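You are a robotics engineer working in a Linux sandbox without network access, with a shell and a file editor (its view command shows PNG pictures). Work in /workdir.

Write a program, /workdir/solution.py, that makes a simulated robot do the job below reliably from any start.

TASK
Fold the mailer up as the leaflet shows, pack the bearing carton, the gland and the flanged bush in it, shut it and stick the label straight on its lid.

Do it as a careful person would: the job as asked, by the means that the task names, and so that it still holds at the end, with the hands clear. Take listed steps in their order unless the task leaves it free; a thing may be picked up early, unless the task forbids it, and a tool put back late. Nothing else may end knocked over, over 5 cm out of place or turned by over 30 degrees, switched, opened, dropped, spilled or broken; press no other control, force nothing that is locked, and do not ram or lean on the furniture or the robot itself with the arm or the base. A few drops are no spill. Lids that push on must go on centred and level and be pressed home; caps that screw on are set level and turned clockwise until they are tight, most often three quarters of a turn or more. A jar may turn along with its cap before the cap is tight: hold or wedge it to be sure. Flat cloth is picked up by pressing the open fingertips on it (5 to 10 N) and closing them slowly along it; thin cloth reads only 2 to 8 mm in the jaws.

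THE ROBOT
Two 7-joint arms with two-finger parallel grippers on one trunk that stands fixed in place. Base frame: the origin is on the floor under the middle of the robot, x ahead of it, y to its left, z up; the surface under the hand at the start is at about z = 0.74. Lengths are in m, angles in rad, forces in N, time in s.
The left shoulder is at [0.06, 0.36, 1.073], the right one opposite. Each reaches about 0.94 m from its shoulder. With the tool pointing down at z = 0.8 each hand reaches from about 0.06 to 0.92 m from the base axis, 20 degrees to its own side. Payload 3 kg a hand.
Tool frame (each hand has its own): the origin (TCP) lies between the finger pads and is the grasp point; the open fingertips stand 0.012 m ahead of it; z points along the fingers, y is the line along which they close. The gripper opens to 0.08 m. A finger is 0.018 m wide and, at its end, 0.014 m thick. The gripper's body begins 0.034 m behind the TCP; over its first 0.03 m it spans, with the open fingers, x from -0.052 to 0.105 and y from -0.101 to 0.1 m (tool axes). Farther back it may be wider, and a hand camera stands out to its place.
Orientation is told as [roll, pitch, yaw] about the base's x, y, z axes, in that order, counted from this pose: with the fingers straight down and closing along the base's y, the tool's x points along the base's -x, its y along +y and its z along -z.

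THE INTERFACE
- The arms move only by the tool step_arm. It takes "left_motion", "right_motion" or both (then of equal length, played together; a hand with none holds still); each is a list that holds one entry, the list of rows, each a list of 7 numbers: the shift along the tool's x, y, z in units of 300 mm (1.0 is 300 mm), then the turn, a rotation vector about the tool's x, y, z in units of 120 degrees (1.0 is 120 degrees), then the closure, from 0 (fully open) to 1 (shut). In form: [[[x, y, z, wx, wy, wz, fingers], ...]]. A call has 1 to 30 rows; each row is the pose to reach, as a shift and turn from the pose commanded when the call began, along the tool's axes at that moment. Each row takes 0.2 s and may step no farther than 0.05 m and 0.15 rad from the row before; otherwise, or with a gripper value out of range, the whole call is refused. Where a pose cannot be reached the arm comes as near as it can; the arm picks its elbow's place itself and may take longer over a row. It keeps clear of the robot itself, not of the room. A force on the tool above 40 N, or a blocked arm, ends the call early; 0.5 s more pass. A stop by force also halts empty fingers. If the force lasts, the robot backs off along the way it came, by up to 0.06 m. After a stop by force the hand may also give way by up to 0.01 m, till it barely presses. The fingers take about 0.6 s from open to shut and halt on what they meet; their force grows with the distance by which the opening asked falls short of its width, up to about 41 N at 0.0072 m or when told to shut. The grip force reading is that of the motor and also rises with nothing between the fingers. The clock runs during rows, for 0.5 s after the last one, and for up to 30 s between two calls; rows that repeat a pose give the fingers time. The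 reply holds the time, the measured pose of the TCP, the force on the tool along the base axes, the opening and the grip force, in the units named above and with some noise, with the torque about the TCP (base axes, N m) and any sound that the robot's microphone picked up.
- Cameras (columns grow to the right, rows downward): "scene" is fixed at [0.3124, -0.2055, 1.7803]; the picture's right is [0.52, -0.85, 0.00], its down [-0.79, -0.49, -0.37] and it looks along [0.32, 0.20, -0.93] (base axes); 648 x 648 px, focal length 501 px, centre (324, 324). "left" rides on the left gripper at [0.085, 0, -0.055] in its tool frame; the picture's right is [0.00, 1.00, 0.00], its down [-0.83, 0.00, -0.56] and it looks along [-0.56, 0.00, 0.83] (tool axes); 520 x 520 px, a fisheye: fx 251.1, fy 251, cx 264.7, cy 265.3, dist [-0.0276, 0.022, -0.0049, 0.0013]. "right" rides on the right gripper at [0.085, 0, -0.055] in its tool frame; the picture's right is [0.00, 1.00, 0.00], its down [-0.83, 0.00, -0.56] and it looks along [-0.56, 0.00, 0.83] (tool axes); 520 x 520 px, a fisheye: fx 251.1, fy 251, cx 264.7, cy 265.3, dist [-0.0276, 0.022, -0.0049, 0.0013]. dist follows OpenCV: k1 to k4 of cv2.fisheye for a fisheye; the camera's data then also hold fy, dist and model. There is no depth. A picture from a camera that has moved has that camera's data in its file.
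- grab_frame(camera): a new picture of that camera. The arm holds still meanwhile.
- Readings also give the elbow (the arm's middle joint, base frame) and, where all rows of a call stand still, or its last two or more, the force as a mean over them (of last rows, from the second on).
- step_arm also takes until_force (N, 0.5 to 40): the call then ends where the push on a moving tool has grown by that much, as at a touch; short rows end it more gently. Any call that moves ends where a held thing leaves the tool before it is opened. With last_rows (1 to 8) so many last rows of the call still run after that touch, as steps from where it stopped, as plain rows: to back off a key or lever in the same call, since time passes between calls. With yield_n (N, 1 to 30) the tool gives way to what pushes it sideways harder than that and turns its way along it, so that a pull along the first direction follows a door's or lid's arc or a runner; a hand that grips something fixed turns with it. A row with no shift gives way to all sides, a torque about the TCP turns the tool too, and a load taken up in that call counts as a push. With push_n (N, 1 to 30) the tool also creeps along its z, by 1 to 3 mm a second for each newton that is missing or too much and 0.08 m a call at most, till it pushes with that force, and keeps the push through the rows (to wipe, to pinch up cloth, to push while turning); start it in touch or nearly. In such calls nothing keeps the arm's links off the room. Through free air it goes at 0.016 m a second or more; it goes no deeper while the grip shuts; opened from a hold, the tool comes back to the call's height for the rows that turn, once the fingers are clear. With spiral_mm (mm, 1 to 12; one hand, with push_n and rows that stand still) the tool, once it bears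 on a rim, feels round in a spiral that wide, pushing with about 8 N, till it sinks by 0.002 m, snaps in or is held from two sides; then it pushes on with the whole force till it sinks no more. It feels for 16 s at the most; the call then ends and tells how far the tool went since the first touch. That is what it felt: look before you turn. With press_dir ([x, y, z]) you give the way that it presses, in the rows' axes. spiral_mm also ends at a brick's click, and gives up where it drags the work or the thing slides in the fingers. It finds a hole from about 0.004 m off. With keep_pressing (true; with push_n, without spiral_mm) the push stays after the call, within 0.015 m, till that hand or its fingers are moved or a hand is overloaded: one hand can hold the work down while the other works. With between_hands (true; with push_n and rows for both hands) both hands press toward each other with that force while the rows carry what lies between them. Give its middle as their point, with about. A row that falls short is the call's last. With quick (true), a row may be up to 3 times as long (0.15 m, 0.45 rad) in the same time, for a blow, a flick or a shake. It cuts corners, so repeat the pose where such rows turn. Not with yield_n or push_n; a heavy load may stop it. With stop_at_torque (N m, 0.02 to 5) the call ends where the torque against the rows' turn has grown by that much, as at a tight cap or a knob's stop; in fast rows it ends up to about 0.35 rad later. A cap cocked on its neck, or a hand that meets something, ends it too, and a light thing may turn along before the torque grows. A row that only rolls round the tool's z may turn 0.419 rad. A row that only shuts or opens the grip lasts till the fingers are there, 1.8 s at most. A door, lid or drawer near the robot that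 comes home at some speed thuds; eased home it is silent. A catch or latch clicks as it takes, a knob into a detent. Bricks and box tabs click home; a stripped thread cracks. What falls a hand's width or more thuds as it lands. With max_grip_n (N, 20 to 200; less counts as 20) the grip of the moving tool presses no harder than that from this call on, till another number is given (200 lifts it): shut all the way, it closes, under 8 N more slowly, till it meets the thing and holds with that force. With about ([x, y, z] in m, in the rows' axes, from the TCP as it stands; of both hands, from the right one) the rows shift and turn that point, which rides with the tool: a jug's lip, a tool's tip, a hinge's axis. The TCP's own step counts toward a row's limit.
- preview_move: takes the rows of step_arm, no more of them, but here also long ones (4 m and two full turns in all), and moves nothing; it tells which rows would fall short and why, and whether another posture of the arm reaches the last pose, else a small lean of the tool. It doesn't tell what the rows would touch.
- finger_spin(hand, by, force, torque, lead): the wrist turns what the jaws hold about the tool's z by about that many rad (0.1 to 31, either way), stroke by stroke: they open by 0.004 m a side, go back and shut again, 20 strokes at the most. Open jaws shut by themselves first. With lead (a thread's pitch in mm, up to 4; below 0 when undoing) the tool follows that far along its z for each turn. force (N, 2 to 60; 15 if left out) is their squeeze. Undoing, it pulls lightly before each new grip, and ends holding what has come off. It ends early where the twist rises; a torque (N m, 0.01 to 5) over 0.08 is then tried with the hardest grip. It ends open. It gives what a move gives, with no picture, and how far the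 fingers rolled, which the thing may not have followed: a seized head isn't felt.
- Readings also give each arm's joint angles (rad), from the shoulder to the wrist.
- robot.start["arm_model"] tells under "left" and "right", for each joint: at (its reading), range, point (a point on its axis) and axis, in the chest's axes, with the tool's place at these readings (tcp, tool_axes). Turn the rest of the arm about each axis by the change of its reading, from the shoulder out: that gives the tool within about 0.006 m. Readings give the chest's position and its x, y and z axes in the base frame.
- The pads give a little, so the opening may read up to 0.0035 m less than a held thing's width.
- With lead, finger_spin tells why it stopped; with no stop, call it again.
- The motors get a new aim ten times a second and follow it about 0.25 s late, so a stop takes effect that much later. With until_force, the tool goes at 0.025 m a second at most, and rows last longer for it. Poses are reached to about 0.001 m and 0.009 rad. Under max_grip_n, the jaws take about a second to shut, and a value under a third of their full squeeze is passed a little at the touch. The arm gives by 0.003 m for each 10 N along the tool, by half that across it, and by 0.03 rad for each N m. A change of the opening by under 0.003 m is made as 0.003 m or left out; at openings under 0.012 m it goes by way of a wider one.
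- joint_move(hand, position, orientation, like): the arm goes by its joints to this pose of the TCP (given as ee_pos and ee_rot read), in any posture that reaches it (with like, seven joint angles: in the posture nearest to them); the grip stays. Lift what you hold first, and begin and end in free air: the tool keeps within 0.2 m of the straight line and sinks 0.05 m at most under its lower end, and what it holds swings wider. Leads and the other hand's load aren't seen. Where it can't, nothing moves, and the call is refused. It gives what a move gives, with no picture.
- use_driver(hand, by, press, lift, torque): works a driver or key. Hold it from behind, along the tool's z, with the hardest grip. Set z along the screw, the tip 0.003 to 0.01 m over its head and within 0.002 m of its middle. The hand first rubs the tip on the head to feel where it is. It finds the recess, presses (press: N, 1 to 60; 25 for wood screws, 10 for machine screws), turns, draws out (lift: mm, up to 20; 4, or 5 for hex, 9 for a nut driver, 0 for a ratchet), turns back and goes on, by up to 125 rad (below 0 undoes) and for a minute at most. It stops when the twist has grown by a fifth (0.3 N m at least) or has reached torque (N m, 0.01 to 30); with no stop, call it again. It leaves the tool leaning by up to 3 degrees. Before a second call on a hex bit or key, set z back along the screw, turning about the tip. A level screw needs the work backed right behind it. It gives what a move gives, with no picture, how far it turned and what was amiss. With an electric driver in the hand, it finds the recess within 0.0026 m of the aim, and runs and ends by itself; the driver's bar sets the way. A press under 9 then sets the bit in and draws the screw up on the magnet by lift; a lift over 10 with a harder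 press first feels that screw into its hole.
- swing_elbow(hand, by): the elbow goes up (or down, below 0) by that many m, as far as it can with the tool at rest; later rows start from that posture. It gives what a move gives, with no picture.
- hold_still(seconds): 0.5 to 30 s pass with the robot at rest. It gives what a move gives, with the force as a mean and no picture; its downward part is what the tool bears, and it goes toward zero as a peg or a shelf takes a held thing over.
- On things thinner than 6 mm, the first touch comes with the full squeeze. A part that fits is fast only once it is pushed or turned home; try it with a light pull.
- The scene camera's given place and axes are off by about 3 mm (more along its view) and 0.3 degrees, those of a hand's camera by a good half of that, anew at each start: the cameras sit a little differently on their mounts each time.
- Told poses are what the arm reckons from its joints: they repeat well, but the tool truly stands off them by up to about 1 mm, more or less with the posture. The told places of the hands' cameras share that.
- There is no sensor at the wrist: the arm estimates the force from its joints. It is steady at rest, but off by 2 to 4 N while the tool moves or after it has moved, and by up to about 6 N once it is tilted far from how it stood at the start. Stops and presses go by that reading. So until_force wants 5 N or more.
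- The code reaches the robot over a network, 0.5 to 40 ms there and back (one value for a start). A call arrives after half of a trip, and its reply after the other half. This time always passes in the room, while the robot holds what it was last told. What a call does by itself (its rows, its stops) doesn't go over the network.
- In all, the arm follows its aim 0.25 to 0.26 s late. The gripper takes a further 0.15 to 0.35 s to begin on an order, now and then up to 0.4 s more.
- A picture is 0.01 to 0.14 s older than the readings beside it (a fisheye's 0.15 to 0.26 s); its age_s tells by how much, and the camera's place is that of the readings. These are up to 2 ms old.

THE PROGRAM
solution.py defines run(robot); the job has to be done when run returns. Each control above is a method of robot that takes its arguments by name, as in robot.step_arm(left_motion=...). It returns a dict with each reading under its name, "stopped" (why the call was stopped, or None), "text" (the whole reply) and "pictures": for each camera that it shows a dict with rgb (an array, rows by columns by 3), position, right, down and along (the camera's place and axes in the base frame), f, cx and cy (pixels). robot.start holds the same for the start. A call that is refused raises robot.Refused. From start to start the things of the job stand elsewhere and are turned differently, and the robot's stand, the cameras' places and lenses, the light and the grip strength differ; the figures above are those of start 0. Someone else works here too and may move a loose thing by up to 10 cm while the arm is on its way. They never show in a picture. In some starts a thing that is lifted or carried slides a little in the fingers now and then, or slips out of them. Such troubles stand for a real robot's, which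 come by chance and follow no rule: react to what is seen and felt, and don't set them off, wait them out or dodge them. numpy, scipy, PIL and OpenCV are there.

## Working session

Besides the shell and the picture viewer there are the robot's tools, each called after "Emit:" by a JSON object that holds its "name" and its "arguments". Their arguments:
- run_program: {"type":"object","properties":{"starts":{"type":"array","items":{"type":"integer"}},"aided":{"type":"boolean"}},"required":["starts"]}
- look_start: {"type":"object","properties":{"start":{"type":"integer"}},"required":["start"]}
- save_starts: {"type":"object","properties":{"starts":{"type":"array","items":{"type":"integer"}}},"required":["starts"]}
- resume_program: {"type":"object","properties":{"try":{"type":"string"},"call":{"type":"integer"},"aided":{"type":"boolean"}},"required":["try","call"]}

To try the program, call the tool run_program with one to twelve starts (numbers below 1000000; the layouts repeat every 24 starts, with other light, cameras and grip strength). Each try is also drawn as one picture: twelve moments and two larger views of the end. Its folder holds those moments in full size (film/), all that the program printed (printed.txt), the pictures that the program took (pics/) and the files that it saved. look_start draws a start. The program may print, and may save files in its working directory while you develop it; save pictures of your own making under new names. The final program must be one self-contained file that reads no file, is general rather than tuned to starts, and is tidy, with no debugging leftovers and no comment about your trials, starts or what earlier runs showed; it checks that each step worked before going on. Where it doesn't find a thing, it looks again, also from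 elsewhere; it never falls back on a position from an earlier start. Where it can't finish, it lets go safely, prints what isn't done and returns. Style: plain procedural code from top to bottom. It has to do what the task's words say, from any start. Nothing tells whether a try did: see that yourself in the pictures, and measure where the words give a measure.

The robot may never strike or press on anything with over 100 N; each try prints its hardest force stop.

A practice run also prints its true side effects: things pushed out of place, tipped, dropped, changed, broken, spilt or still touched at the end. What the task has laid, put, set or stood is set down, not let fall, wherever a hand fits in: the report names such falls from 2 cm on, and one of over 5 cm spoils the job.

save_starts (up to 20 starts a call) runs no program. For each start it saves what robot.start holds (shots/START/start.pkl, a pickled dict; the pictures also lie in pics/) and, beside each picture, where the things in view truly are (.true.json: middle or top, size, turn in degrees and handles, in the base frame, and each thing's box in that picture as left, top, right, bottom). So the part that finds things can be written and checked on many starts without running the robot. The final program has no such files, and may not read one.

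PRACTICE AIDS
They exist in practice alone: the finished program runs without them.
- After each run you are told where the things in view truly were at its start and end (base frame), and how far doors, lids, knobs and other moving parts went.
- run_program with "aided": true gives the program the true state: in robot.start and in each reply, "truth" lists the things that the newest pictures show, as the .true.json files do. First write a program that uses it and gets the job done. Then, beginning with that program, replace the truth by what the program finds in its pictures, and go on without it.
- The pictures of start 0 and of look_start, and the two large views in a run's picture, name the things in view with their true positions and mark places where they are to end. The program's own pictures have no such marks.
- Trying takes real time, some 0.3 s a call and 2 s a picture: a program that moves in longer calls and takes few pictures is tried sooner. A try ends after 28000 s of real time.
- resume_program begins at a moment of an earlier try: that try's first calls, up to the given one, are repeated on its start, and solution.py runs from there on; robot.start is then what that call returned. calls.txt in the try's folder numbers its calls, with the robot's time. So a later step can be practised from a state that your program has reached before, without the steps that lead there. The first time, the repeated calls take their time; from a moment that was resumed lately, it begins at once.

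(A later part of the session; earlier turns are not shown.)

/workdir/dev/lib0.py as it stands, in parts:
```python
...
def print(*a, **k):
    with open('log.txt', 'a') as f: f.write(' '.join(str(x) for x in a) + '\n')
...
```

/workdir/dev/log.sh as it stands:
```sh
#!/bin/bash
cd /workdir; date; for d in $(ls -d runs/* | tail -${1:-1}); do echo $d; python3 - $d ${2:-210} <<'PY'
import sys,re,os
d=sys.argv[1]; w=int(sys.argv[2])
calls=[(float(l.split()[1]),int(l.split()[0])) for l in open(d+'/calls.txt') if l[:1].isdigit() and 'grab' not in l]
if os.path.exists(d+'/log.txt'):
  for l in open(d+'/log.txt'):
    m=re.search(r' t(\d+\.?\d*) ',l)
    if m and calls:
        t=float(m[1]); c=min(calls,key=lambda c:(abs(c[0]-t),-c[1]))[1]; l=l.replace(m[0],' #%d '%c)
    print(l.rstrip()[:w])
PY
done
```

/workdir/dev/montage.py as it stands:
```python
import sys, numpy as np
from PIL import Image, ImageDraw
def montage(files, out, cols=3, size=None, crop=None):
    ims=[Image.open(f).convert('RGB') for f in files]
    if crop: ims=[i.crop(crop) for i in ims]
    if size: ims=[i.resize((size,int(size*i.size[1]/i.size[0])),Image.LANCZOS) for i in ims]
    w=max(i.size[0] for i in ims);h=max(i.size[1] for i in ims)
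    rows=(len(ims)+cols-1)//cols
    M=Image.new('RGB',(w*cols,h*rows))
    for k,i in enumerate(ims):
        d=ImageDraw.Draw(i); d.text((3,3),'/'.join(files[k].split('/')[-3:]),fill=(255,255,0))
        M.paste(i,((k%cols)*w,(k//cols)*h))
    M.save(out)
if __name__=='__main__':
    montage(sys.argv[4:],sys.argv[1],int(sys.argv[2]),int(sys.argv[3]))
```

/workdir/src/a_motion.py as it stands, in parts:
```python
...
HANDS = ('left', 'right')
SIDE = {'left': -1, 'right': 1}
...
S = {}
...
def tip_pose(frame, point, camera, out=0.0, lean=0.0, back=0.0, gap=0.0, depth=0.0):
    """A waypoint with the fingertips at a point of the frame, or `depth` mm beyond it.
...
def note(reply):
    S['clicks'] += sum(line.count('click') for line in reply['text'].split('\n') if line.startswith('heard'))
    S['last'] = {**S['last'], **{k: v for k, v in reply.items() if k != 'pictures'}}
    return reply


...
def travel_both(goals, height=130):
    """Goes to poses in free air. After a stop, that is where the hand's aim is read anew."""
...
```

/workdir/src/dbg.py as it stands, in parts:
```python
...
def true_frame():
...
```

Emit:
{"name": "resume_program", "arguments": {"try": "086_start4", "call": 348, "aided": true}}

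```text
start 4: the program ran to its end; ended at 523 s after 50 calls; force stops 0; side effects: none; picture: runs/087_start4/film.png
truly, at the start (base frame, m): mailer middle [0.451, -0.084, 0.741], turned -91.0 degrees; bearing carton middle [0.571, 0.138, 0.748], turned 106.0 degrees; mailer inside top [0.455, -0.084, 0.743], turned -91.0 degrees; gland middle [0.397, 0.25, 0.748], turned 152.0 degrees; flanged bush middle [0.311, 0.153, 0.749], turned 173.0 degrees; label middle [0.534, -0.365, 0.815], turned -95.0 degrees; mailer right inner wall middle [0.447, -0.286, 0.741], turned to 0.0 degrees (shut 90.0, open 0.0); mailer right wall top middle [0.447, -0.25, 0.741], turned to 0.0 degrees (shut 90.0, open 0.0); label feeder middle [0.576, -0.369, 0.777], turned -95.0 degrees; mailer right outer wall middle [0.448, -0.215, 0.741], turned to -0.0 degrees (shut 90.0, open 0.0); mailer right back ear middle [0.539, -0.207, 0.741], turned to 0.0 degrees (shut 90.0, open 0.0); mailer left lid wing middle [0.636, 0.023, 0.741], turned to 0.0 degrees (shut 90.0, open 0.0); mailer left back ear middle [0.544, 0.036, 0.741], turned to 0.0 degrees (shut 90.0, open 0.0); mailer left inner wall middle [0.456, 0.118, 0.741], turned to 0.0 degrees (shut 90.0, open 0.0); mailer right front ear middle [0.358, -0.203, 0.741], turned to -0.0 degrees (shut 90.0, open 0.0); mailer left wall top middle [0.455, 0.083, 0.741], turned to 0.0 degrees (shut 90.0, open 0.0)
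truly, at the end (base frame, m): label middle [0.454, 0.072, 0.806], turned -87.0 degrees; mailer left outer wall middle [0.447, 0.171, 0.774], turned to 89.6 degrees (shut 90.0, open 0.0); mailer left inner wall middle [0.448, 0.163, 0.775], turned to 93.7 degrees (shut 90.0, open 0.0); mailer left wall top middle [0.448, 0.167, 0.807], turned to 85.6 degrees (shut 90.0, open 0.0); mailer left lid wing middle [0.449, 0.154, 0.781], turned to 103.1 degrees (shut 90.0, open 0.0); mailer lid middle [0.453, 0.072, 0.804], turned to 91.5 degrees (shut 90.0, open 0.0); mailer left front ear middle [0.415, 0.165, 0.773], turned to 89.5 degrees (shut 90.0, open 0.0); mailer back wall middle [0.511, 0.075, 0.774], turned to 90.8 degrees (shut 90.0, open 0.0); mailer tuck flap middle [0.396, 0.069, 0.773], turned to 88.1 degrees (shut 90.0, open 0.0); mailer front wall middle [0.393, 0.069, 0.774], turned to 89.4 degrees (shut 90.0, open 0.0); mailer right wall top middle [0.457, -0.023, 0.807], turned to 88.9 degrees (shut 90.0, open 0.0); mailer right lid wing middle [0.458, -0.009, 0.781], turned to 103.1 degrees (shut 90.0, open 0.0); mailer right inner wall middle [0.457, -0.019, 0.775], turned to 90.5 degrees (shut 90.0, open 0.0); mailer right outer wall middle [0.458, -0.026, 0.774], turned to 89.6 degrees (shut 90.0, open 0.0); mailer right front ear middle [0.424, -0.025, 0.773], turned to 89.5 degrees (shut 90.0, open 0.0)
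truly, parts that move: mailer right inner wall turns from 90 (shut) to 0 (open) degrees: 0 at the start, 0 to 90.5 on the way, 90.5 at the end; mailer right wall top turns from 90 (shut) to 0 (open) degrees: 0 at the start, 0 to 88.9 on the way, 88.9 at the end; mailer right outer wall turns from 90 (shut) to 0 (open) degrees: -0 at the start, -0 to 89.6 on the way, 89.6 at the end; mailer right back ear turns from 90 (shut) to 0 (open) degrees: 0 at the start, 0 to 0 on the way, 0 at the end; mailer left lid wing turns from 90 (shut) to 0 (open) degrees: 0 at the start, 0 to 103.2 on the way, 103.1 at the end; mailer left back ear turns from 90 (shut) to 0 (open) degrees: 0 at the start, 0 to 0 on the way, 0 at the end; mailer left inner wall turns from 90 (shut) to 0 (open) degrees: 0 at the start, 0 to 93.7 on the way, 93.7 at the end; mailer right front ear turns from 90 (shut) to 0 (open) degrees: -0 at the start, -0 to 89.5 on the way, 89.5 at the end
```

```bash
cd /workdir; dev/log.sh 1 240
```

```text
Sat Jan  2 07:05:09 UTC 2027
runs/087_start4
NO AIM FOUND
1 touch #357 R [12.1  2.5 80.8] F [0. 2. 4.] M [-0. -0.] (array([ 0.5,  1.3, 67. ]), -0.5, 1, [0.806, 0.808]) 90.3 []
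2 dragged #360 R [-2.3  2.7 80. ] F [5. 2. 1.] M [-3.6  0.6] (array([ 0.2,  1.9, 66. ]), 0.1, 2, [0.804, 0.808]) 91.3 []
3 off #363 R [ -3.6   2.3 100.1] F [2. 1. 0.] M [-2.8  0.7] (array([ 0.4,  1.7, 66. ]), 0.3, 2, [0.804, 0.808]) 91.3 []
4 press #374 R [-0.1  1.6 78.3] F [ 4. -1. 13.] M [-0.1  0. ] (array([ 0.5,  1.7, 66. ]), 0.3, 2, [0.804, 0.808]) 91.5 []
5 press #379 R [-0.9 28.6 79.3] F [ 4. -4. 13.] M [-0.1  0. ] (array([ 0.5,  1.7, 66. ]), 0.3, 2, [0.804, 0.808]) 91.5 []
6 press #384 R [  0.  -25.4  77.2] F [ 5. -1.  8.] M [-0.   0.1] (array([ 0.5,  1.7, 66. ]), 0.3, 2, [0.804, 0.808]) 91.5 []
7 touch #391 R [11.3  2.  80. ] F [ 0. -0.  4.] M [-0.1  0.1] (array([ 0.5,  1.7, 66. ]), 0.3, 2, [0.804, 0.808]) 91.5 []
8 dragged #394 R [-2.8  2.3 80. ] F [4. 5. 1.] M [-3.8  1.2] (array([ 0.2,  1.7, 66. ]), -0.1, 2, [0.804, 0.808]) 91.5 []
9 off #397 R [ -3.4   2.  100.1] F [ 3.  2. -0.] M [-2.7  1.3] (array([ 0.2,  1.6, 66. ]), 0.0, 2, [0.804, 0.808]) 91.5 []
```

```bash
cd /workdir; cp -r src bak/src_0710; python3 dev/montage.py dev/m.png 4 400 $(for s in 1 2 3 5 7 9 11 14 15 19 20 23; do echo shots/$s/pics/000_scene.png; done); python3 - <<'EOF'
import pickle,numpy as np
for s in range(0,24,2):
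    st=pickle.load(open('/workdir/shots/%d/start.pkl'%s,'rb')); p=st['pictures']['scene']
    print(s,np.round(p['position'],2),np.round(p['along'],2),round(p['f']),p['rgb'].shape,np.round(st['left_ee_pos'],2),np.round(st['right_ee_pos'],2),np.round(st['right_ee_rot'],2),round(st['pictures']['left']['f']),np.round(st['chest position'],3))
print([k for k in st], [k for k in p], [k for k in st['pictures']['left']])
EOF
```

```text
0 [ 0.31 -0.21  1.78] [ 0.32  0.2  -0.93] 501 (648, 648, 3) [0.54 0.31 1.08] [ 0.63 -0.22  1.  ] [ 0. -0. -0.] 251 [0.    0.    1.073]
2 [0.26 0.03 1.71] [ 0.34 -0.04 -0.94] 555 (648, 648, 3) [0.43 0.34 1.02] [ 0.48 -0.07  1.05] [0. 0. 0.] 251 [0.    0.    1.073]
4 [ 0.33 -0.08  1.8 ] [ 0.13  0.06 -0.99] 590 (648, 648, 3) [0.62 0.2  0.98] [ 0.48 -0.27  1.02] [ 0.  0. -0.] 251 [0.    0.    1.073]
6 [0.14 0.07 2.12] [ 0.34 -0.01 -0.94] 759 (648, 648, 3) [0.52 0.32 1.01] [ 0.62 -0.13  1.  ] [0. 0. 0.] 251 [ 0.    -0.     1.073]
8 [ 0.14 -0.06  2.15] [ 0.24 -0.   -0.97] 833 (648, 648, 3) [0.57 0.37 0.99] [ 0.52 -0.13  1.08] [0. 0. 0.] 251 [0.    0.    1.073]
10 [0.43 0.34 1.82] [ 0.16 -0.19 -0.97] 498 (648, 648, 3) [0.43 0.33 1.05] [ 0.48 -0.04  1.04] [0. 0. 0.] 251 [ 0.    -0.     1.073]
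12 [ 0.53 -0.33  1.8 ] [ 0.03  0.21 -0.98] 541 (648, 648, 3) [0.64 0.25 1.05] [ 0.51 -0.16  1.06] [0. 0. 0.] 251 [-0.     0.     1.073]
14 [ 0.1  -0.07  1.79] [ 0.36  0.06 -0.93] 650 (648, 648, 3) [0.54 0.3  1.05] [ 0.67 -0.2   1.05] [0. 0. 0.] 251 [-0.     0.     1.073]
16 [ 0.26 -0.01  1.74] [ 0.31 -0.05 -0.95] 630 (648, 648, 3) [0.59 0.32 1.  ] [ 0.61 -0.15  1.08] [0. 0. 0.] 251 [-0.     0.     1.073]
18 [ 0.49 -0.23  1.79] [ 0.08  0.17 -0.98] 493 (648, 648, 3) [0.52 0.2  1.  ] [ 0.58 -0.27  1.  ] [ 0.  0. -0.] 251 [0.    0.    1.073]
20 [0.23 0.12 1.72] [ 0.28 -0.16 -0.95] 641 (648, 648, 3) [0.59 0.37 0.98] [ 0.64 -0.19  1.  ] [ 0.  0. -0.] 251 [0.    0.    1.073]
22 [ 0.53 -0.14  1.82] [ 0.12  0.11 -0.99] 556 (648, 648, 3) [0.56 0.31 1.03] [ 0.41 -0.06  1.07] [0. 0. 0.] 251 [0.    0.    1.073]
['stopped', 'text', 'time', 'left_ee_pos', 'left_ee_rot', 'left_wrist_force', 'left_wrist_torque', 'left_finger_gap', 'left_finger_force', 'left_joint angles', 'left_elbow', 'right_ee_pos', 'right_ee_rot', 'right_wrist_force', 'right_wrist_torque', 'right_finger_gap', 'right_finger_force', 'right_joint angles', 'right_elbow', 'chest position', 'chest axes', 'pictures', 'arm_model'] ['position', 'right', 'down', 'along', 'f', 'cx', 'cy', 'age_s', 'rgb'] ['position', 'right', 'down', 'along', 'f', 'cx', 'cy', 'fy', 'dist', 'model', 'age_s', 'rgb']
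```

View /workdir/dev/m.png

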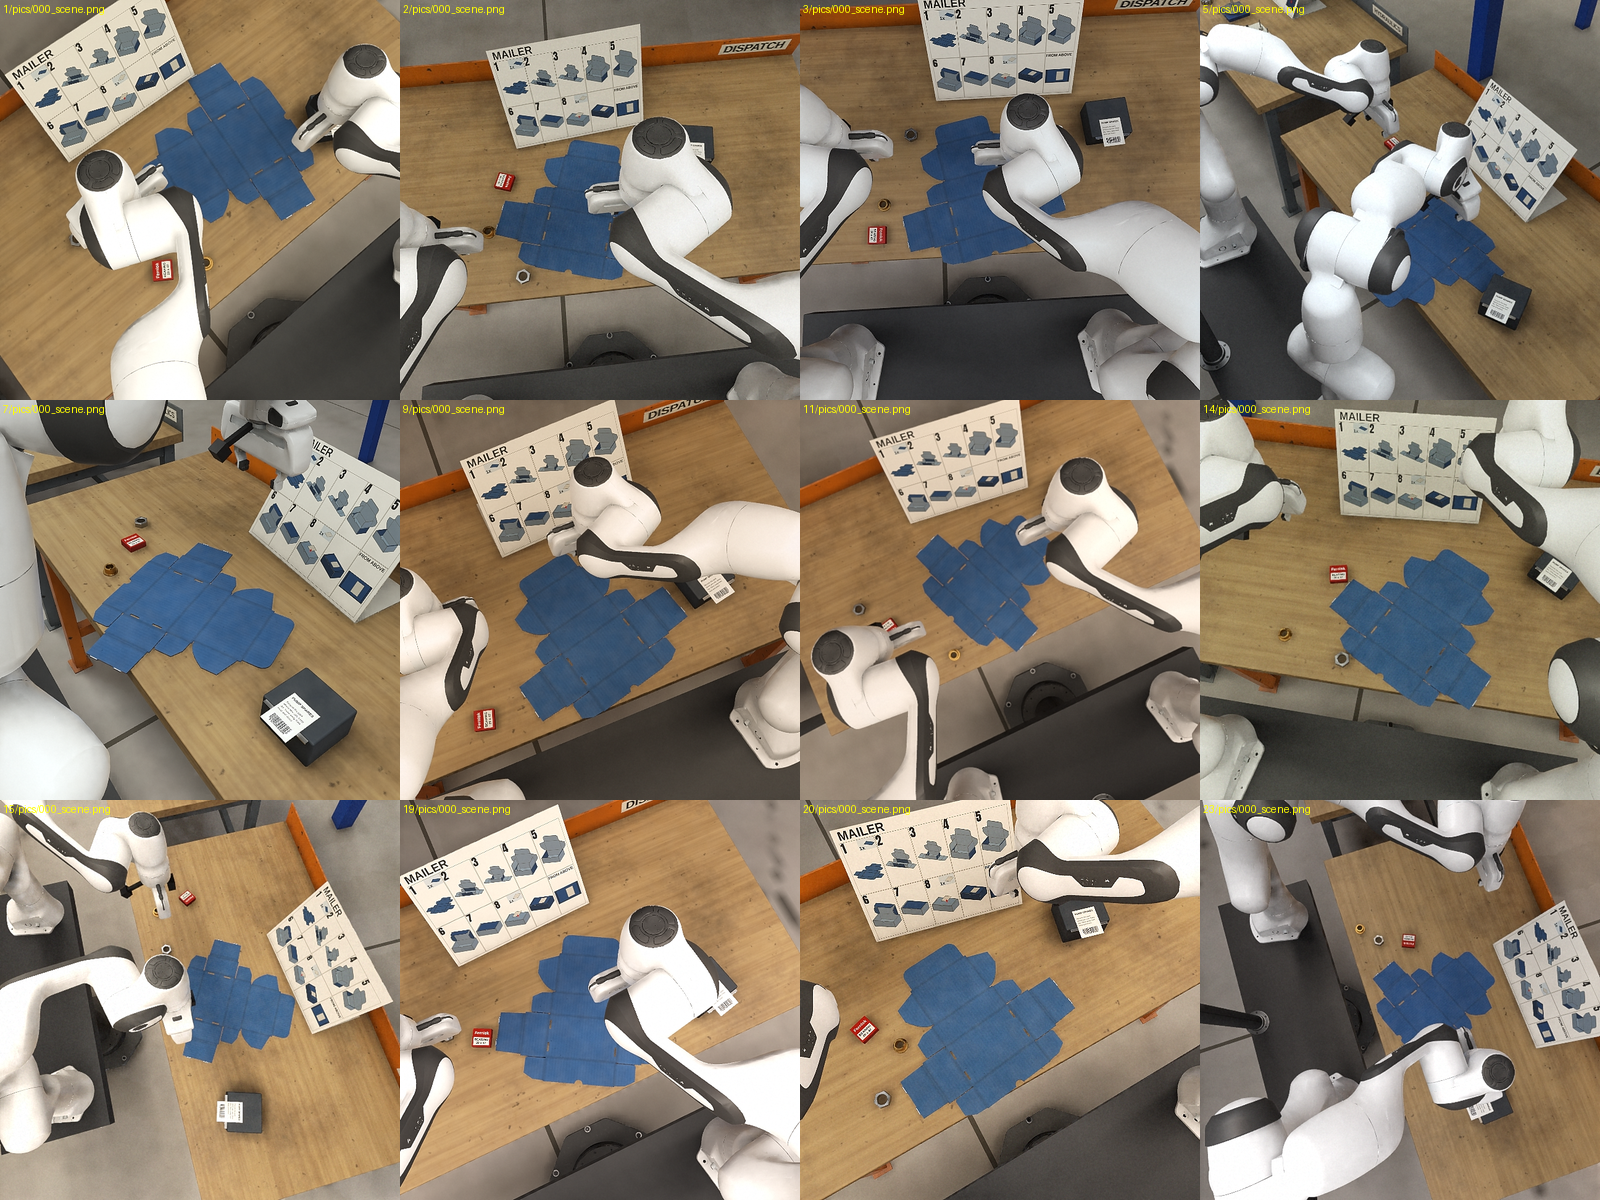

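```bash
cd /workdir; python3 - <<'EOF'
import json,numpy as np,pickle
ALL={}
for s in range(24):
    T={}
    for c in ('scene','left','right'):
        t=json.load(open('shots/%d/pics/000_%s.true.json'%(s,c)))
        for x in (t if isinstance(t,list) else t.get('things',t)): T[x['name']]=x
    ALL[s]=T
    f=lambda n:(T[n]['centre'][0],T[n]['centre'][1],int(T[n]['yaw'])) if n in T else None
    print(s,f('mailer'),*[f(n) and f(n)[:2] for n in ('bearing carton','gland','flanged bush')],f('leaflet'))
EOF
cat > src/t7.py <<'EOF'
def keep(cam,name):
    pic=note(S['robot'].grab_frame(camera=cam))['pictures'][cam]
    pickle.dump((pic,S['last']),open(name+'.pkl','wb'))
def main():
    O=(0,0,0)
    travel_both({h:tip_pose(O,(490,-SIDE[h]*380,320),-90*SIDE[h],90*SIDE[h],12,gap=80) for h in HANDS},330)
    for c in ('scene','left','right'): keep(c,'a_'+c)
    F=true_frame()
    travel_both({h:tip_pose(O,(max(430,F[0]*1000-20),F[1]*1000-SIDE[h]*190,230),180,gap=80) for h in HANDS},240)
    for c in ('left','right'): keep(c,'b_'+c)
EOF
dev/mk.sh src/a_motion.py src/b_carry.py src/c_fold.py src/d_lid.py src/e_label.py src/dbg.py src/t7.py
```

```text
0 (0.538, -0.005, -115) (0.711, 0.175) (0.427, 0.275) (0.621, 0.316) None
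1 (0.579, -0.236, -8) (0.45, 0.166) (0.652, 0.284) (0.396, 0.071) None
2 (0.526, 0.071, -106) (0.702, 0.279) (0.41, 0.23) (0.549, 0.328) None
3 (0.42, -0.025, -78) (0.372, 0.286) (0.671, 0.185) (0.461, 0.268) None
4 (0.451, -0.084, -91) (0.571, 0.138) (0.397, 0.25) (0.311, 0.153) None
5 (0.602, -0.041, 98) (0.725, 0.402) (0.616, 0.238) (0.48, 0.274) None
6 (0.609, -0.037, -23) (0.514, 0.452) (0.642, 0.343) (0.501, 0.258) None
7 (0.478, 0.029, -155) (0.515, 0.269) (0.583, 0.348) (0.41, 0.2) None
8 (0.374, -0.058, -84) (0.39, 0.258) (0.36, 0.349) (0.485, 0.229) None
9 (0.34, -0.046, -76) (0.287, 0.299) (0.597, 0.372) (0.483, 0.295) None
10 (0.598, 0.052, 69) (0.684, 0.399) (0.498, 0.497) (0.555, 0.431) None
11 (0.63, 0.079, -158) (0.641, 0.389) (0.74, 0.455) (0.471, 0.231) None
12 (0.598, -0.088, 118) (0.499, 0.232) (0.769, 0.194) (0.595, 0.238) None
13 (0.656, -0.03, 103) (0.675, 0.232) (0.362, 0.15) (0.527, 0.195) None
14 (0.391, -0.04, -118) (0.552, 0.185) (0.311, 0.123) (0.355, 0.292) (0.864, 0.021, -85)
15 (0.616, -0.158, -120) (0.627, 0.274) (0.492, 0.073) (0.495, 0.246) None
16 (0.585, 0.023, -166) (0.529, 0.24) (0.585, 0.338) (0.632, 0.193) None
17 (0.562, 0.043, 65) (0.637, 0.348) (0.537, 0.324) (0.425, 0.409) None
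18 (0.572, -0.097, -120) (0.484, 0.208) (0.696, 0.124) (0.722, 0.314) None
19 (0.47, -0.128, -120) (0.584, 0.121) (0.633, 0.205) (0.646, 0.306) None
20 (0.426, 0.038, -83) (0.613, 0.299) (0.432, 0.329) (0.533, 0.237) (0.875, -0.052, -103)
21 (0.511, -0.079, 135) (0.694, 0.255) (0.548, 0.243) (0.426, 0.223) None
22 (0.638, 0.017, 151) (0.753, 0.386) (0.579, 0.36) (0.793, 0.296) None
23 (0.43, -0.171, -68) (0.467, 0.119) (0.359, 0.158) (0.305, 0.226) None
```

Emit:
{"name": "run_program", "arguments": {"starts": [25,33], "aided": true}}

```text
start 25: the program ran to its end; ended at 8 s after 8 calls; force stops 0; side effects: none; picture: runs/088_start25/film.png
truly, at the start (base frame, m): mailer middle [0.58, -0.236, 0.741], turned -8.0 degrees; bearing carton middle [0.45, 0.166, 0.748], turned -34.0 degrees; mailer inside top [0.58, -0.232, 0.743], turned -8.0 degrees; gland middle [0.652, 0.284, 0.748], turned 131.0 degrees; flanged bush middle [0.396, 0.071, 0.749], turned 149.0 degrees; label middle [0.435, -0.415, 0.815], turned -119.0 degrees; mailer front wall middle [0.567, -0.326, 0.741], turned to 0.0 degrees (shut 90.0, open 0.0); label feeder middle [0.473, -0.436, 0.777], turned -119.0 degrees; mailer right front ear middle [0.687, -0.342, 0.741], turned to -0.0 degrees (shut 90.0, open 0.0); mailer left front ear middle [0.447, -0.308, 0.741], turned to -0.0 degrees (shut 90.0, open 0.0); mailer tuck flap middle [0.617, 0.029, 0.741], turned to -0.0 degrees (shut 90.0, open 0.0); mailer right outer wall middle [0.709, -0.254, 0.741], turned to -0.0 degrees (shut 90.0, open 0.0); mailer left outer wall middle [0.45, -0.218, 0.741], turned to -0.0 degrees (shut 90.0, open 0.0); mailer back wall middle [0.592, -0.145, 0.741], turned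 to -0.0 degrees (shut 90.0, open 0.0); mailer right wall top middle [0.745, -0.259, 0.741], turned to 0.0 degrees (shut 90.0, open 0.0); mailer left wall top middle [0.414, -0.212, 0.741], turned to 0.0 degrees (shut 90.0, open 0.0)
truly, at the end (base frame, m): mailer middle [0.58, -0.236, 0.741], turned -8.0 degrees; bearing carton middle [0.45, 0.166, 0.748], turned -34.0 degrees; mailer inside top [0.58, -0.232, 0.743], turned -8.0 degrees; gland middle [0.652, 0.284, 0.748], turned 131.0 degrees; flanged bush middle [0.396, 0.071, 0.749], turned 149.0 degrees; label middle [0.435, -0.415, 0.815], turned -119.0 degrees; label feeder middle [0.473, -0.436, 0.777], turned -119.0 degrees; mailer lid middle [0.605, -0.056, 0.741], turned to -0.0 degrees (shut 90.0, open 0.0); mailer left lid wing middle [0.495, -0.04, 0.741], turned to 0.0 degrees (shut 90.0, open 0.0); mailer tuck flap middle [0.617, 0.029, 0.741], turned to -0.0 degrees (shut 90.0, open 0.0); mailer front wall middle [0.567, -0.326, 0.741], turned to 0.0 degrees (shut 90.0, open 0.0); mailer back wall middle [0.592, -0.145, 0.741], turned to -0.0 degrees (shut 90.0, open 0.0); mailer left back ear middle [0.472, -0.13, 0.741], turned to 0.0 degrees (shut 90.0, open 0.0); mailer right front ear middle [0.687, -0.342, 0.741], turned to -0.0 degrees (shut 90.0, open 0.0); mailer right lid wing middle [0.715, -0.071, 0.741], turned to 0.0 degrees (shut 90.0, open 0.0); mailer left front ear middle [0.447, -0.308, 0.741], turned to -0.0 degrees (shut 90.0, open 0.0)
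truly, parts that move: mailer front wall turns from 90 (shut) to 0 (open) degrees: 0 at the start, 0 to 0 on the way, 0 at the end; mailer right front ear turns from 90 (shut) to 0 (open) degrees: -0 at the start, -0 to -0 on the way, -0 at the end; mailer left front ear turns from 90 (shut) to 0 (open) degrees: -0 at the start, -0 to -0 on the way, -0 at the end; mailer tuck flap turns from 90 (shut) to 0 (open) degrees: -0 at the start, -0 to -0 on the way, -0 at the end; mailer right outer wall turns from 90 (shut) to 0 (open) degrees: -0 at the start, -0 to -0 on the way, -0 at the end; mailer left outer wall turns from 90 (shut) to 0 (open) degrees: -0 at the start, -0 to -0 on the way, -0 at the end; mailer back wall turns from 90 (shut) to 0 (open) degrees: -0 at the start, -0 to -0 on the way, -0 at the end; mailer right wall top turns from 90 (shut) to 0 (open) degrees: 0 at the start, 0 to 0 on the way, 0 at the end

start 33: the program ran to its end; ended at 7 s after 7 calls; force stops 0; side effects: none; picture: runs/088_start33/film.png
truly, at the start (base frame, m): mailer middle [0.34, -0.046, 0.741], turned -76.0 degrees; bearing carton middle [0.287, 0.299, 0.748], turned -15.0 degrees; mailer inside top [0.344, -0.045, 0.743], turned -76.0 degrees; gland middle [0.597, 0.372, 0.748], turned -167.0 degrees; flanged bush middle [0.483, 0.295, 0.749], turned 106.0 degrees; label middle [0.374, -0.368, 0.815], turned -79.0 degrees; mailer right lid wing middle [0.544, -0.109, 0.741], turned to 0.0 degrees (shut 90.0, open 0.0); leaflet middle [0.807, -0.084, 0.873], turned -85.0 degrees; mailer lid middle [0.516, -0.001, 0.741], turned to -0.0 degrees (shut 90.0, open 0.0); mailer tuck flap middle [0.6, 0.02, 0.741], turned to -0.0 degrees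 (shut 90.0, open 0.0); mailer right back ear middle [0.457, -0.141, 0.741], turned to 0.0 degrees (shut 90.0, open 0.0); mailer back wall middle [0.429, -0.023, 0.741], turned to -0.0 degrees (shut 90.0, open 0.0); mailer right outer wall middle [0.372, -0.173, 0.741], turned to -0.0 degrees (shut 90.0, open 0.0); mailer right wall top middle [0.381, -0.208, 0.741], turned to 0.0 degrees (shut 90.0, open 0.0); mailer left lid wing middle [0.489, 0.106, 0.741], turned to 0.0 degrees (shut 90.0, open 0.0); mailer right inner wall middle [0.39, -0.242, 0.741], turned to 0.0 degrees (shut 90.0, open 0.0)
truly, at the end (base frame, m): mailer middle [0.34, -0.046, 0.741], turned -76.0 degrees; bearing carton middle [0.287, 0.299, 0.748], turned -15.0 degrees; mailer inside top [0.344, -0.045, 0.743], turned -76.0 degrees; gland middle [0.597, 0.372, 0.748], turned -167.0 degrees; flanged bush middle [0.483, 0.295, 0.749], turned 106.0 degrees; label middle [0.374, -0.368, 0.815], turned -79.0 degrees; label feeder middle [0.417, -0.36, 0.777], turned -79.0 degrees; mailer right inner wall middle [0.39, -0.242, 0.741], turned to 0.0 degrees (shut 90.0, open 0.0); mailer right wall top middle [0.381, -0.208, 0.741], turned to 0.0 degrees (shut 90.0, open 0.0); mailer left back ear middle [0.398, 0.094, 0.741], turned to 0.0 degrees (shut 90.0, open 0.0); mailer left lid wing middle [0.489, 0.106, 0.741], turned to 0.0 degrees (shut 90.0, open 0.0); mailer right outer wall middle [0.372, -0.173, 0.741], turned to -0.0 degrees (shut 90.0, open 0.0); mailer right back ear middle [0.457, -0.141, 0.741], turned to 0.0 degrees (shut 90.0, open 0.0); mailer left wall top middle [0.299, 0.116, 0.741], turned to 0.0 degrees (shut 90.0, open 0.0); mailer left outer wall middle [0.308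, 0.081, 0.741], turned to -0.0 degrees (shut 90.0, open 0.0); mailer left inner wall middle [0.291, 0.15, 0.741], turned to 0.0 degrees (shut 90.0, open 0.0)
truly, parts that move: mailer right lid wing turns from 90 (shut) to 0 (open) degrees: 0 at the start, 0 to 0 on the way, 0 at the end; mailer lid turns from 90 (shut) to 0 (open) degrees: -0 at the start, -0 to -0 on the way, -0 at the end; mailer tuck flap turns from 90 (shut) to 0 (open) degrees: -0 at the start, -0 to -0 on the way, -0 at the end; mailer right back ear turns from 90 (shut) to 0 (open) degrees: 0 at the start, 0 to 0 on the way, 0 at the end; mailer back wall turns from 90 (shut) to 0 (open) degrees: -0 at the start, -0 to -0 on the way, -0 at the end; mailer right outer wall turns from 90 (shut) to 0 (open) degrees: -0 at the start, -0 to -0 on the way, -0 at the end; mailer right wall top turns from 90 (shut) to 0 (open) degrees: 0 at the start, 0 to 0 on the way, 0 at the end; mailer left lid wing turns from 90 (shut) to 0 (open) degrees: 0 at the start, 0 to 0 on the way, 0 at the end
```

```bash
cd /workdir; ls; ls src dev; wc -l src/*.py; dev/log.sh 2 200 | tail -60
```

```text
__pycache__
bak
dev
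pics
runs
shots
solution.py
src
start0
dev:
a.png
cam.py
e1.py
e10.py
e11.py
e12.py
e13.py
e14.py
e15.py
e2.py
e3.py
e4.py
e5.py
e6.py
e7.py
e8.py
e9.py
h1.py
k1.py
k2.py
k3.py
k4.py
kin.py
layouts.pkl
lib0.py
log.sh
m.png
m2.png
mk.sh
montage.py
old_b_fold.py
tp.py

src:
a_motion.py
b_carry.py
c_fold.py
d_lid.py
dbg.py
e_label.py
t1.py
t2.py
t3.py
t4.py
t5.py
t6.py
t7.py
  234 src/a_motion.py
  189 src/b_carry.py
  207 src/c_fold.py
   88 src/d_lid.py
   92 src/dbg.py
   60 src/e_label.py
   13 src/t1.py
   29 src/t2.py
   14 src/t3.py
   21 src/t4.py
    9 src/t5.py
   18 src/t6.py
   10 src/t7.py
  984 total
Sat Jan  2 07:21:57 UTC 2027
runs/088_start25
runs/088_start33
```

```bash
cd /workdir; cat src/a_motion.py
```

```text
import re

import numpy as np
import cv2
from scipy.spatial.transform import Rotation as Rot

HANDS = ('left', 'right')
SIDE = {'left': -1, 'right': 1}
OTHER = {'left': 'right', 'right': 'left'}
TABLE = 0.74
UP = np.array([0.0, 0.0, 1.0])
DOWN_POSE = np.diag([-1.0, 1.0, -1.0])
TIP = 12.0          # mm from the TCP to the fingertips
HALF_FINGER = 8.8   # mm, half a finger's width
THICK_FINGER = 14.0
S = {}


class Trouble(Exception):
    """A step that did not work."""


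# ---------------------------------------------------------------- geometry

def sin(a):
    return np.sin(np.radians(a))


def cos(a):
    return np.cos(np.radians(a))


def wrap(a, period=360.0):
    return (a + period / 2) % period - period / 2


def turn(axis, degrees):
    return Rot.from_rotvec(np.asarray(axis, float) * np.radians(degrees)).as_matrix()


def heading(a):
    return np.array([cos(a), sin(a), 0.0])


def place(frame, point):
    """Base position of a point (mm) of a frame (x, y, yaw) that lies on the table."""
    return np.array([frame[0], frame[1], TABLE]) + np.asarray(point, float) @ turn(UP, frame[2]).T / 1000


def local(frame, position):
    return (np.asarray(position, float) - [frame[0], frame[1], TABLE]) @ turn(UP, frame[2]) * 1000


def tip_pose(frame, point, camera, out=0.0, lean=0.0, back=0.0, gap=0.0, depth=0.0):
    """A waypoint with the fingertips at a point of the frame, or `depth` mm beyond it.

    The hand's camera is on the side of the heading `camera`. The hand leans toward the heading `out`,
    and its axis lies `back` mm that way from the point.
    """
    way = heading(frame[2] + out)
    tilt = turn(np.cross(UP, way), lean)
    rotation = tilt @ turn(UP, frame[2] + camera + 180) @ DOWN_POSE
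    return place(frame, point) + tilt @ (UP * (TIP - depth) + way * back) / 1000, rotation, gap


# ---------------------------------------------------------------- moving

def note(reply):
    S['clicks'] += sum(line.count('click') for line in reply['text'].split('\n') if line.startswith('heard'))
    S['last'] = {**S['last'], **{k: v for k, v in reply.items() if k != 'pictures'}}
    return reply


def clicks():
    """How many clicks were heard since this was last asked."""
    count, S['clicks'] = S['clicks'], 0
    return count


def measured(hand):
    last = S['last']
    return np.array(last[hand + '_ee_pos']), Rot.from_euler('xyz', last[hand + '_ee_rot']).as_matrix() @ DOWN_POSE


def force(hand):
    return np.array(S['last'][hand + '_wrist_force'])


def opening(hand):
    return S['last'][hand + '_finger_gap'] * 1000


def adopt(hand):
    S['aim'][hand] = (*measured(hand), S['aim'][hand][2])
    S['unsure'].add(hand)


def begin(robot):
    S.update(robot=robot, last=dict(robot.start), aim={}, unsure=set(), clicks=0)
    for hand in HANDS:
        S['aim'][hand] = (*measured(hand), min(80.0, opening(hand)))


def rows_of(paths, step, swing):
    """Cuts the hands' waypoints (position, rotation, gap; None keeps a part) into rows of equal number."""
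    now = {hand: S['aim'][hand] for hand in paths}
    rows = {hand: [] for hand in paths}
    for waypoints in zip(*paths.values()):
        goal = {hand: tuple(old if new is None else new for old, new in zip(now[hand], waypoint))
                for hand, waypoint in zip(paths, waypoints)}
        spin = {hand: Rot.from_matrix(now[hand][1].T @ goal[hand][1]).as_rotvec() for hand in paths}
        count = max(max(np.linalg.norm(goal[hand][0] - now[hand][0]) * 1000 / step,
                        np.degrees(np.linalg.norm(spin[hand])) / swing) for hand in paths)
        count = max(1, int(np.ceil(count - 1e-6)))
        for hand in paths:
            (p0, r0, g0), (p1, _, g1) = now[hand], goal[hand]
            for t in np.arange(1, count + 1) / count:
                rows[hand].append((p0 + t * (p1 - p0), r0 @ Rot.from_rotvec(spin[hand] * t).as_matrix(), g0 + t * (g1 - g0)))
        now = goal
    return rows


def encode(origin, rows):
    p0, r0 = origin[:2]
    return [[[*map(float, r0.T @ (p - p0) / 0.3), *map(float, Rot.from_matrix(r0.T @ r).as_rotvec() / np.radians(120)),
              float(np.clip(1 - gap / 80, 0, 1))] for p, r, gap in rows]]


def holds_card(hand):
    return S['aim'][hand][2] == 0 and 1.5 < opening(hand) < 6


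def play(paths, step=45.0, swing=8.0, again=2, **options):
    """Moves the hands through their waypoints, at most `step` mm and `swing` degrees a row. Returns why it stopped, or None.

    It carries on where the fingers have only come off something, or a hand that pinches the card felt a jolt.
    """
    rows = rows_of(paths, step, swing)
    resting = {hand: [S['aim'][hand]] for hand in HANDS if hand not in paths}
    done, total = 0, len(rows[next(iter(paths))])
    while done < total:
        end = done + 1
        while end < min(total, done + 30) and all(
                np.abs(np.array(encode(S['aim'][hand], rows[hand][end:end + 1]))[0, 0, :6]).max() < 0.98 for hand in paths):
            end += 1
        motions = {hand + '_motion': encode(S['aim'][hand], rows[hand][done:end]) for hand in paths}
        reply = note(S['robot'].step_arm(**motions, **options))
        for hand in paths:
            S['aim'][hand] = rows[hand][end - 1]
        stop = reply['stopped'] or ('out of reach' if 'out of reach' in reply['text'] else None)
        if stop:
            report(stop, reply, options)
            overload = 'its limit' in stop
            for hand in HANDS if overload else paths:
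                adopt(hand)
            where = re.search(r'row (\d+) \((left|right)', stop)
            if not (again and where and ('left the tool' in stop or overload and holds_card(where[2]))):
                return stop
            if overload and resting:
                play(resting, 3, 2, 0)
            return play({hand: rows[hand][done + int(where[1]) - 1:] for hand in paths}, step, swing, again - 1, **options)
        done = end
    return None


def move_both(paths, **options):
    stop = play(paths, **options)
    if stop:
        raise Trouble('a move was stopped: %s' % stop)


def move(hand, *waypoints, **options):
    move_both({hand: waypoints}, **options)


def grip(hand, gap, rows=2, **options):
    move(hand, *[(None, None, gap)] * rows, **options)


def let_go(hand, gap):
    grip(hand, gap, 4)


def yaw_of(hand, position, rotation):
    """The hand's yaw (degrees), counted within what its last joint allows at that position."""
    tilt = np.cross(-rotation[:, 2], UP)
    size = np.linalg.norm(tilt)
    upright = turn(tilt / size, np.degrees(np.arctan2(size, -rotation[2, 2]))) @ rotation if size > 1e-6 else rotation
    middle = yaw_middle(hand, position)
    return middle + wrap(np.degrees(np.arctan2(-upright[1, 0], -upright[0, 0])) - middle)


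def from_shoulder(hand, position):
    """Level distance (m) and heading of a position from the hand's shoulder."""
    dx, dy = position[0] - 0.06, position[1] + 0.36 * SIDE[hand]
    return np.hypot(dx, dy), np.degrees(np.arctan2(dy, dx))


def yaw_middle(hand, position):
    return from_shoulder(hand, position)[1] + 45 * SIDE[hand]


def route(hand, goal, height):
    """Waypoints to a goal through free air: up to a height (mm, of the TCP), across, and down."""
    p0, r0, g0 = S['aim'][hand]
    p1, r1, g1 = goal
    z = TABLE + height / 1000
    y0, y1 = yaw_of(hand, p0, r0), yaw_of(hand, p1, r1)
    lean0, lean1 = (Rot.from_matrix(r @ (turn(UP, y) @ DOWN_POSE).T).as_rotvec() for r, y in ((r0, y0), (r1, y1)))
    a, b = (np.array([p[0], p[1], max(p[2], z)]) for p in (p0, p1))
    nearest = min(0.34, from_shoulder(hand, a)[0], from_shoulder(hand, b)[0])
    across = []
    for t in (1 / 3, 2 / 3, 1):
        reach, azimuth = from_shoulder(hand, a + t * (b - a))
        across.append((a + t * (b - a) + heading(azimuth) * max(0, nearest - reach),
                       Rot.from_rotvec(lean0 + t * (lean1 - lean0)).as_matrix() @ turn(UP, y0 + t * (y1 - y0)) @ DOWN_POSE, g1))
    return [(a, r0, g0)] + across + [goal]


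def travel_both(goals, height=130):
    """Goes to poses in free air. After a stop, that is where the hand's aim is read anew."""
    move_both({hand: route(hand, goal, height) for hand, goal in goals.items()})
    for hand in S['unsure'] & set(goals):
        adopt(hand)
        move(hand, goals[hand])
        S['unsure'].discard(hand)


def travel(hand, goal, height=130):
    travel_both({hand: goal}, height)


def raised(waypoint, mm):
    return waypoint[0] + UP * mm / 1000, waypoint[1], waypoint[2]
```

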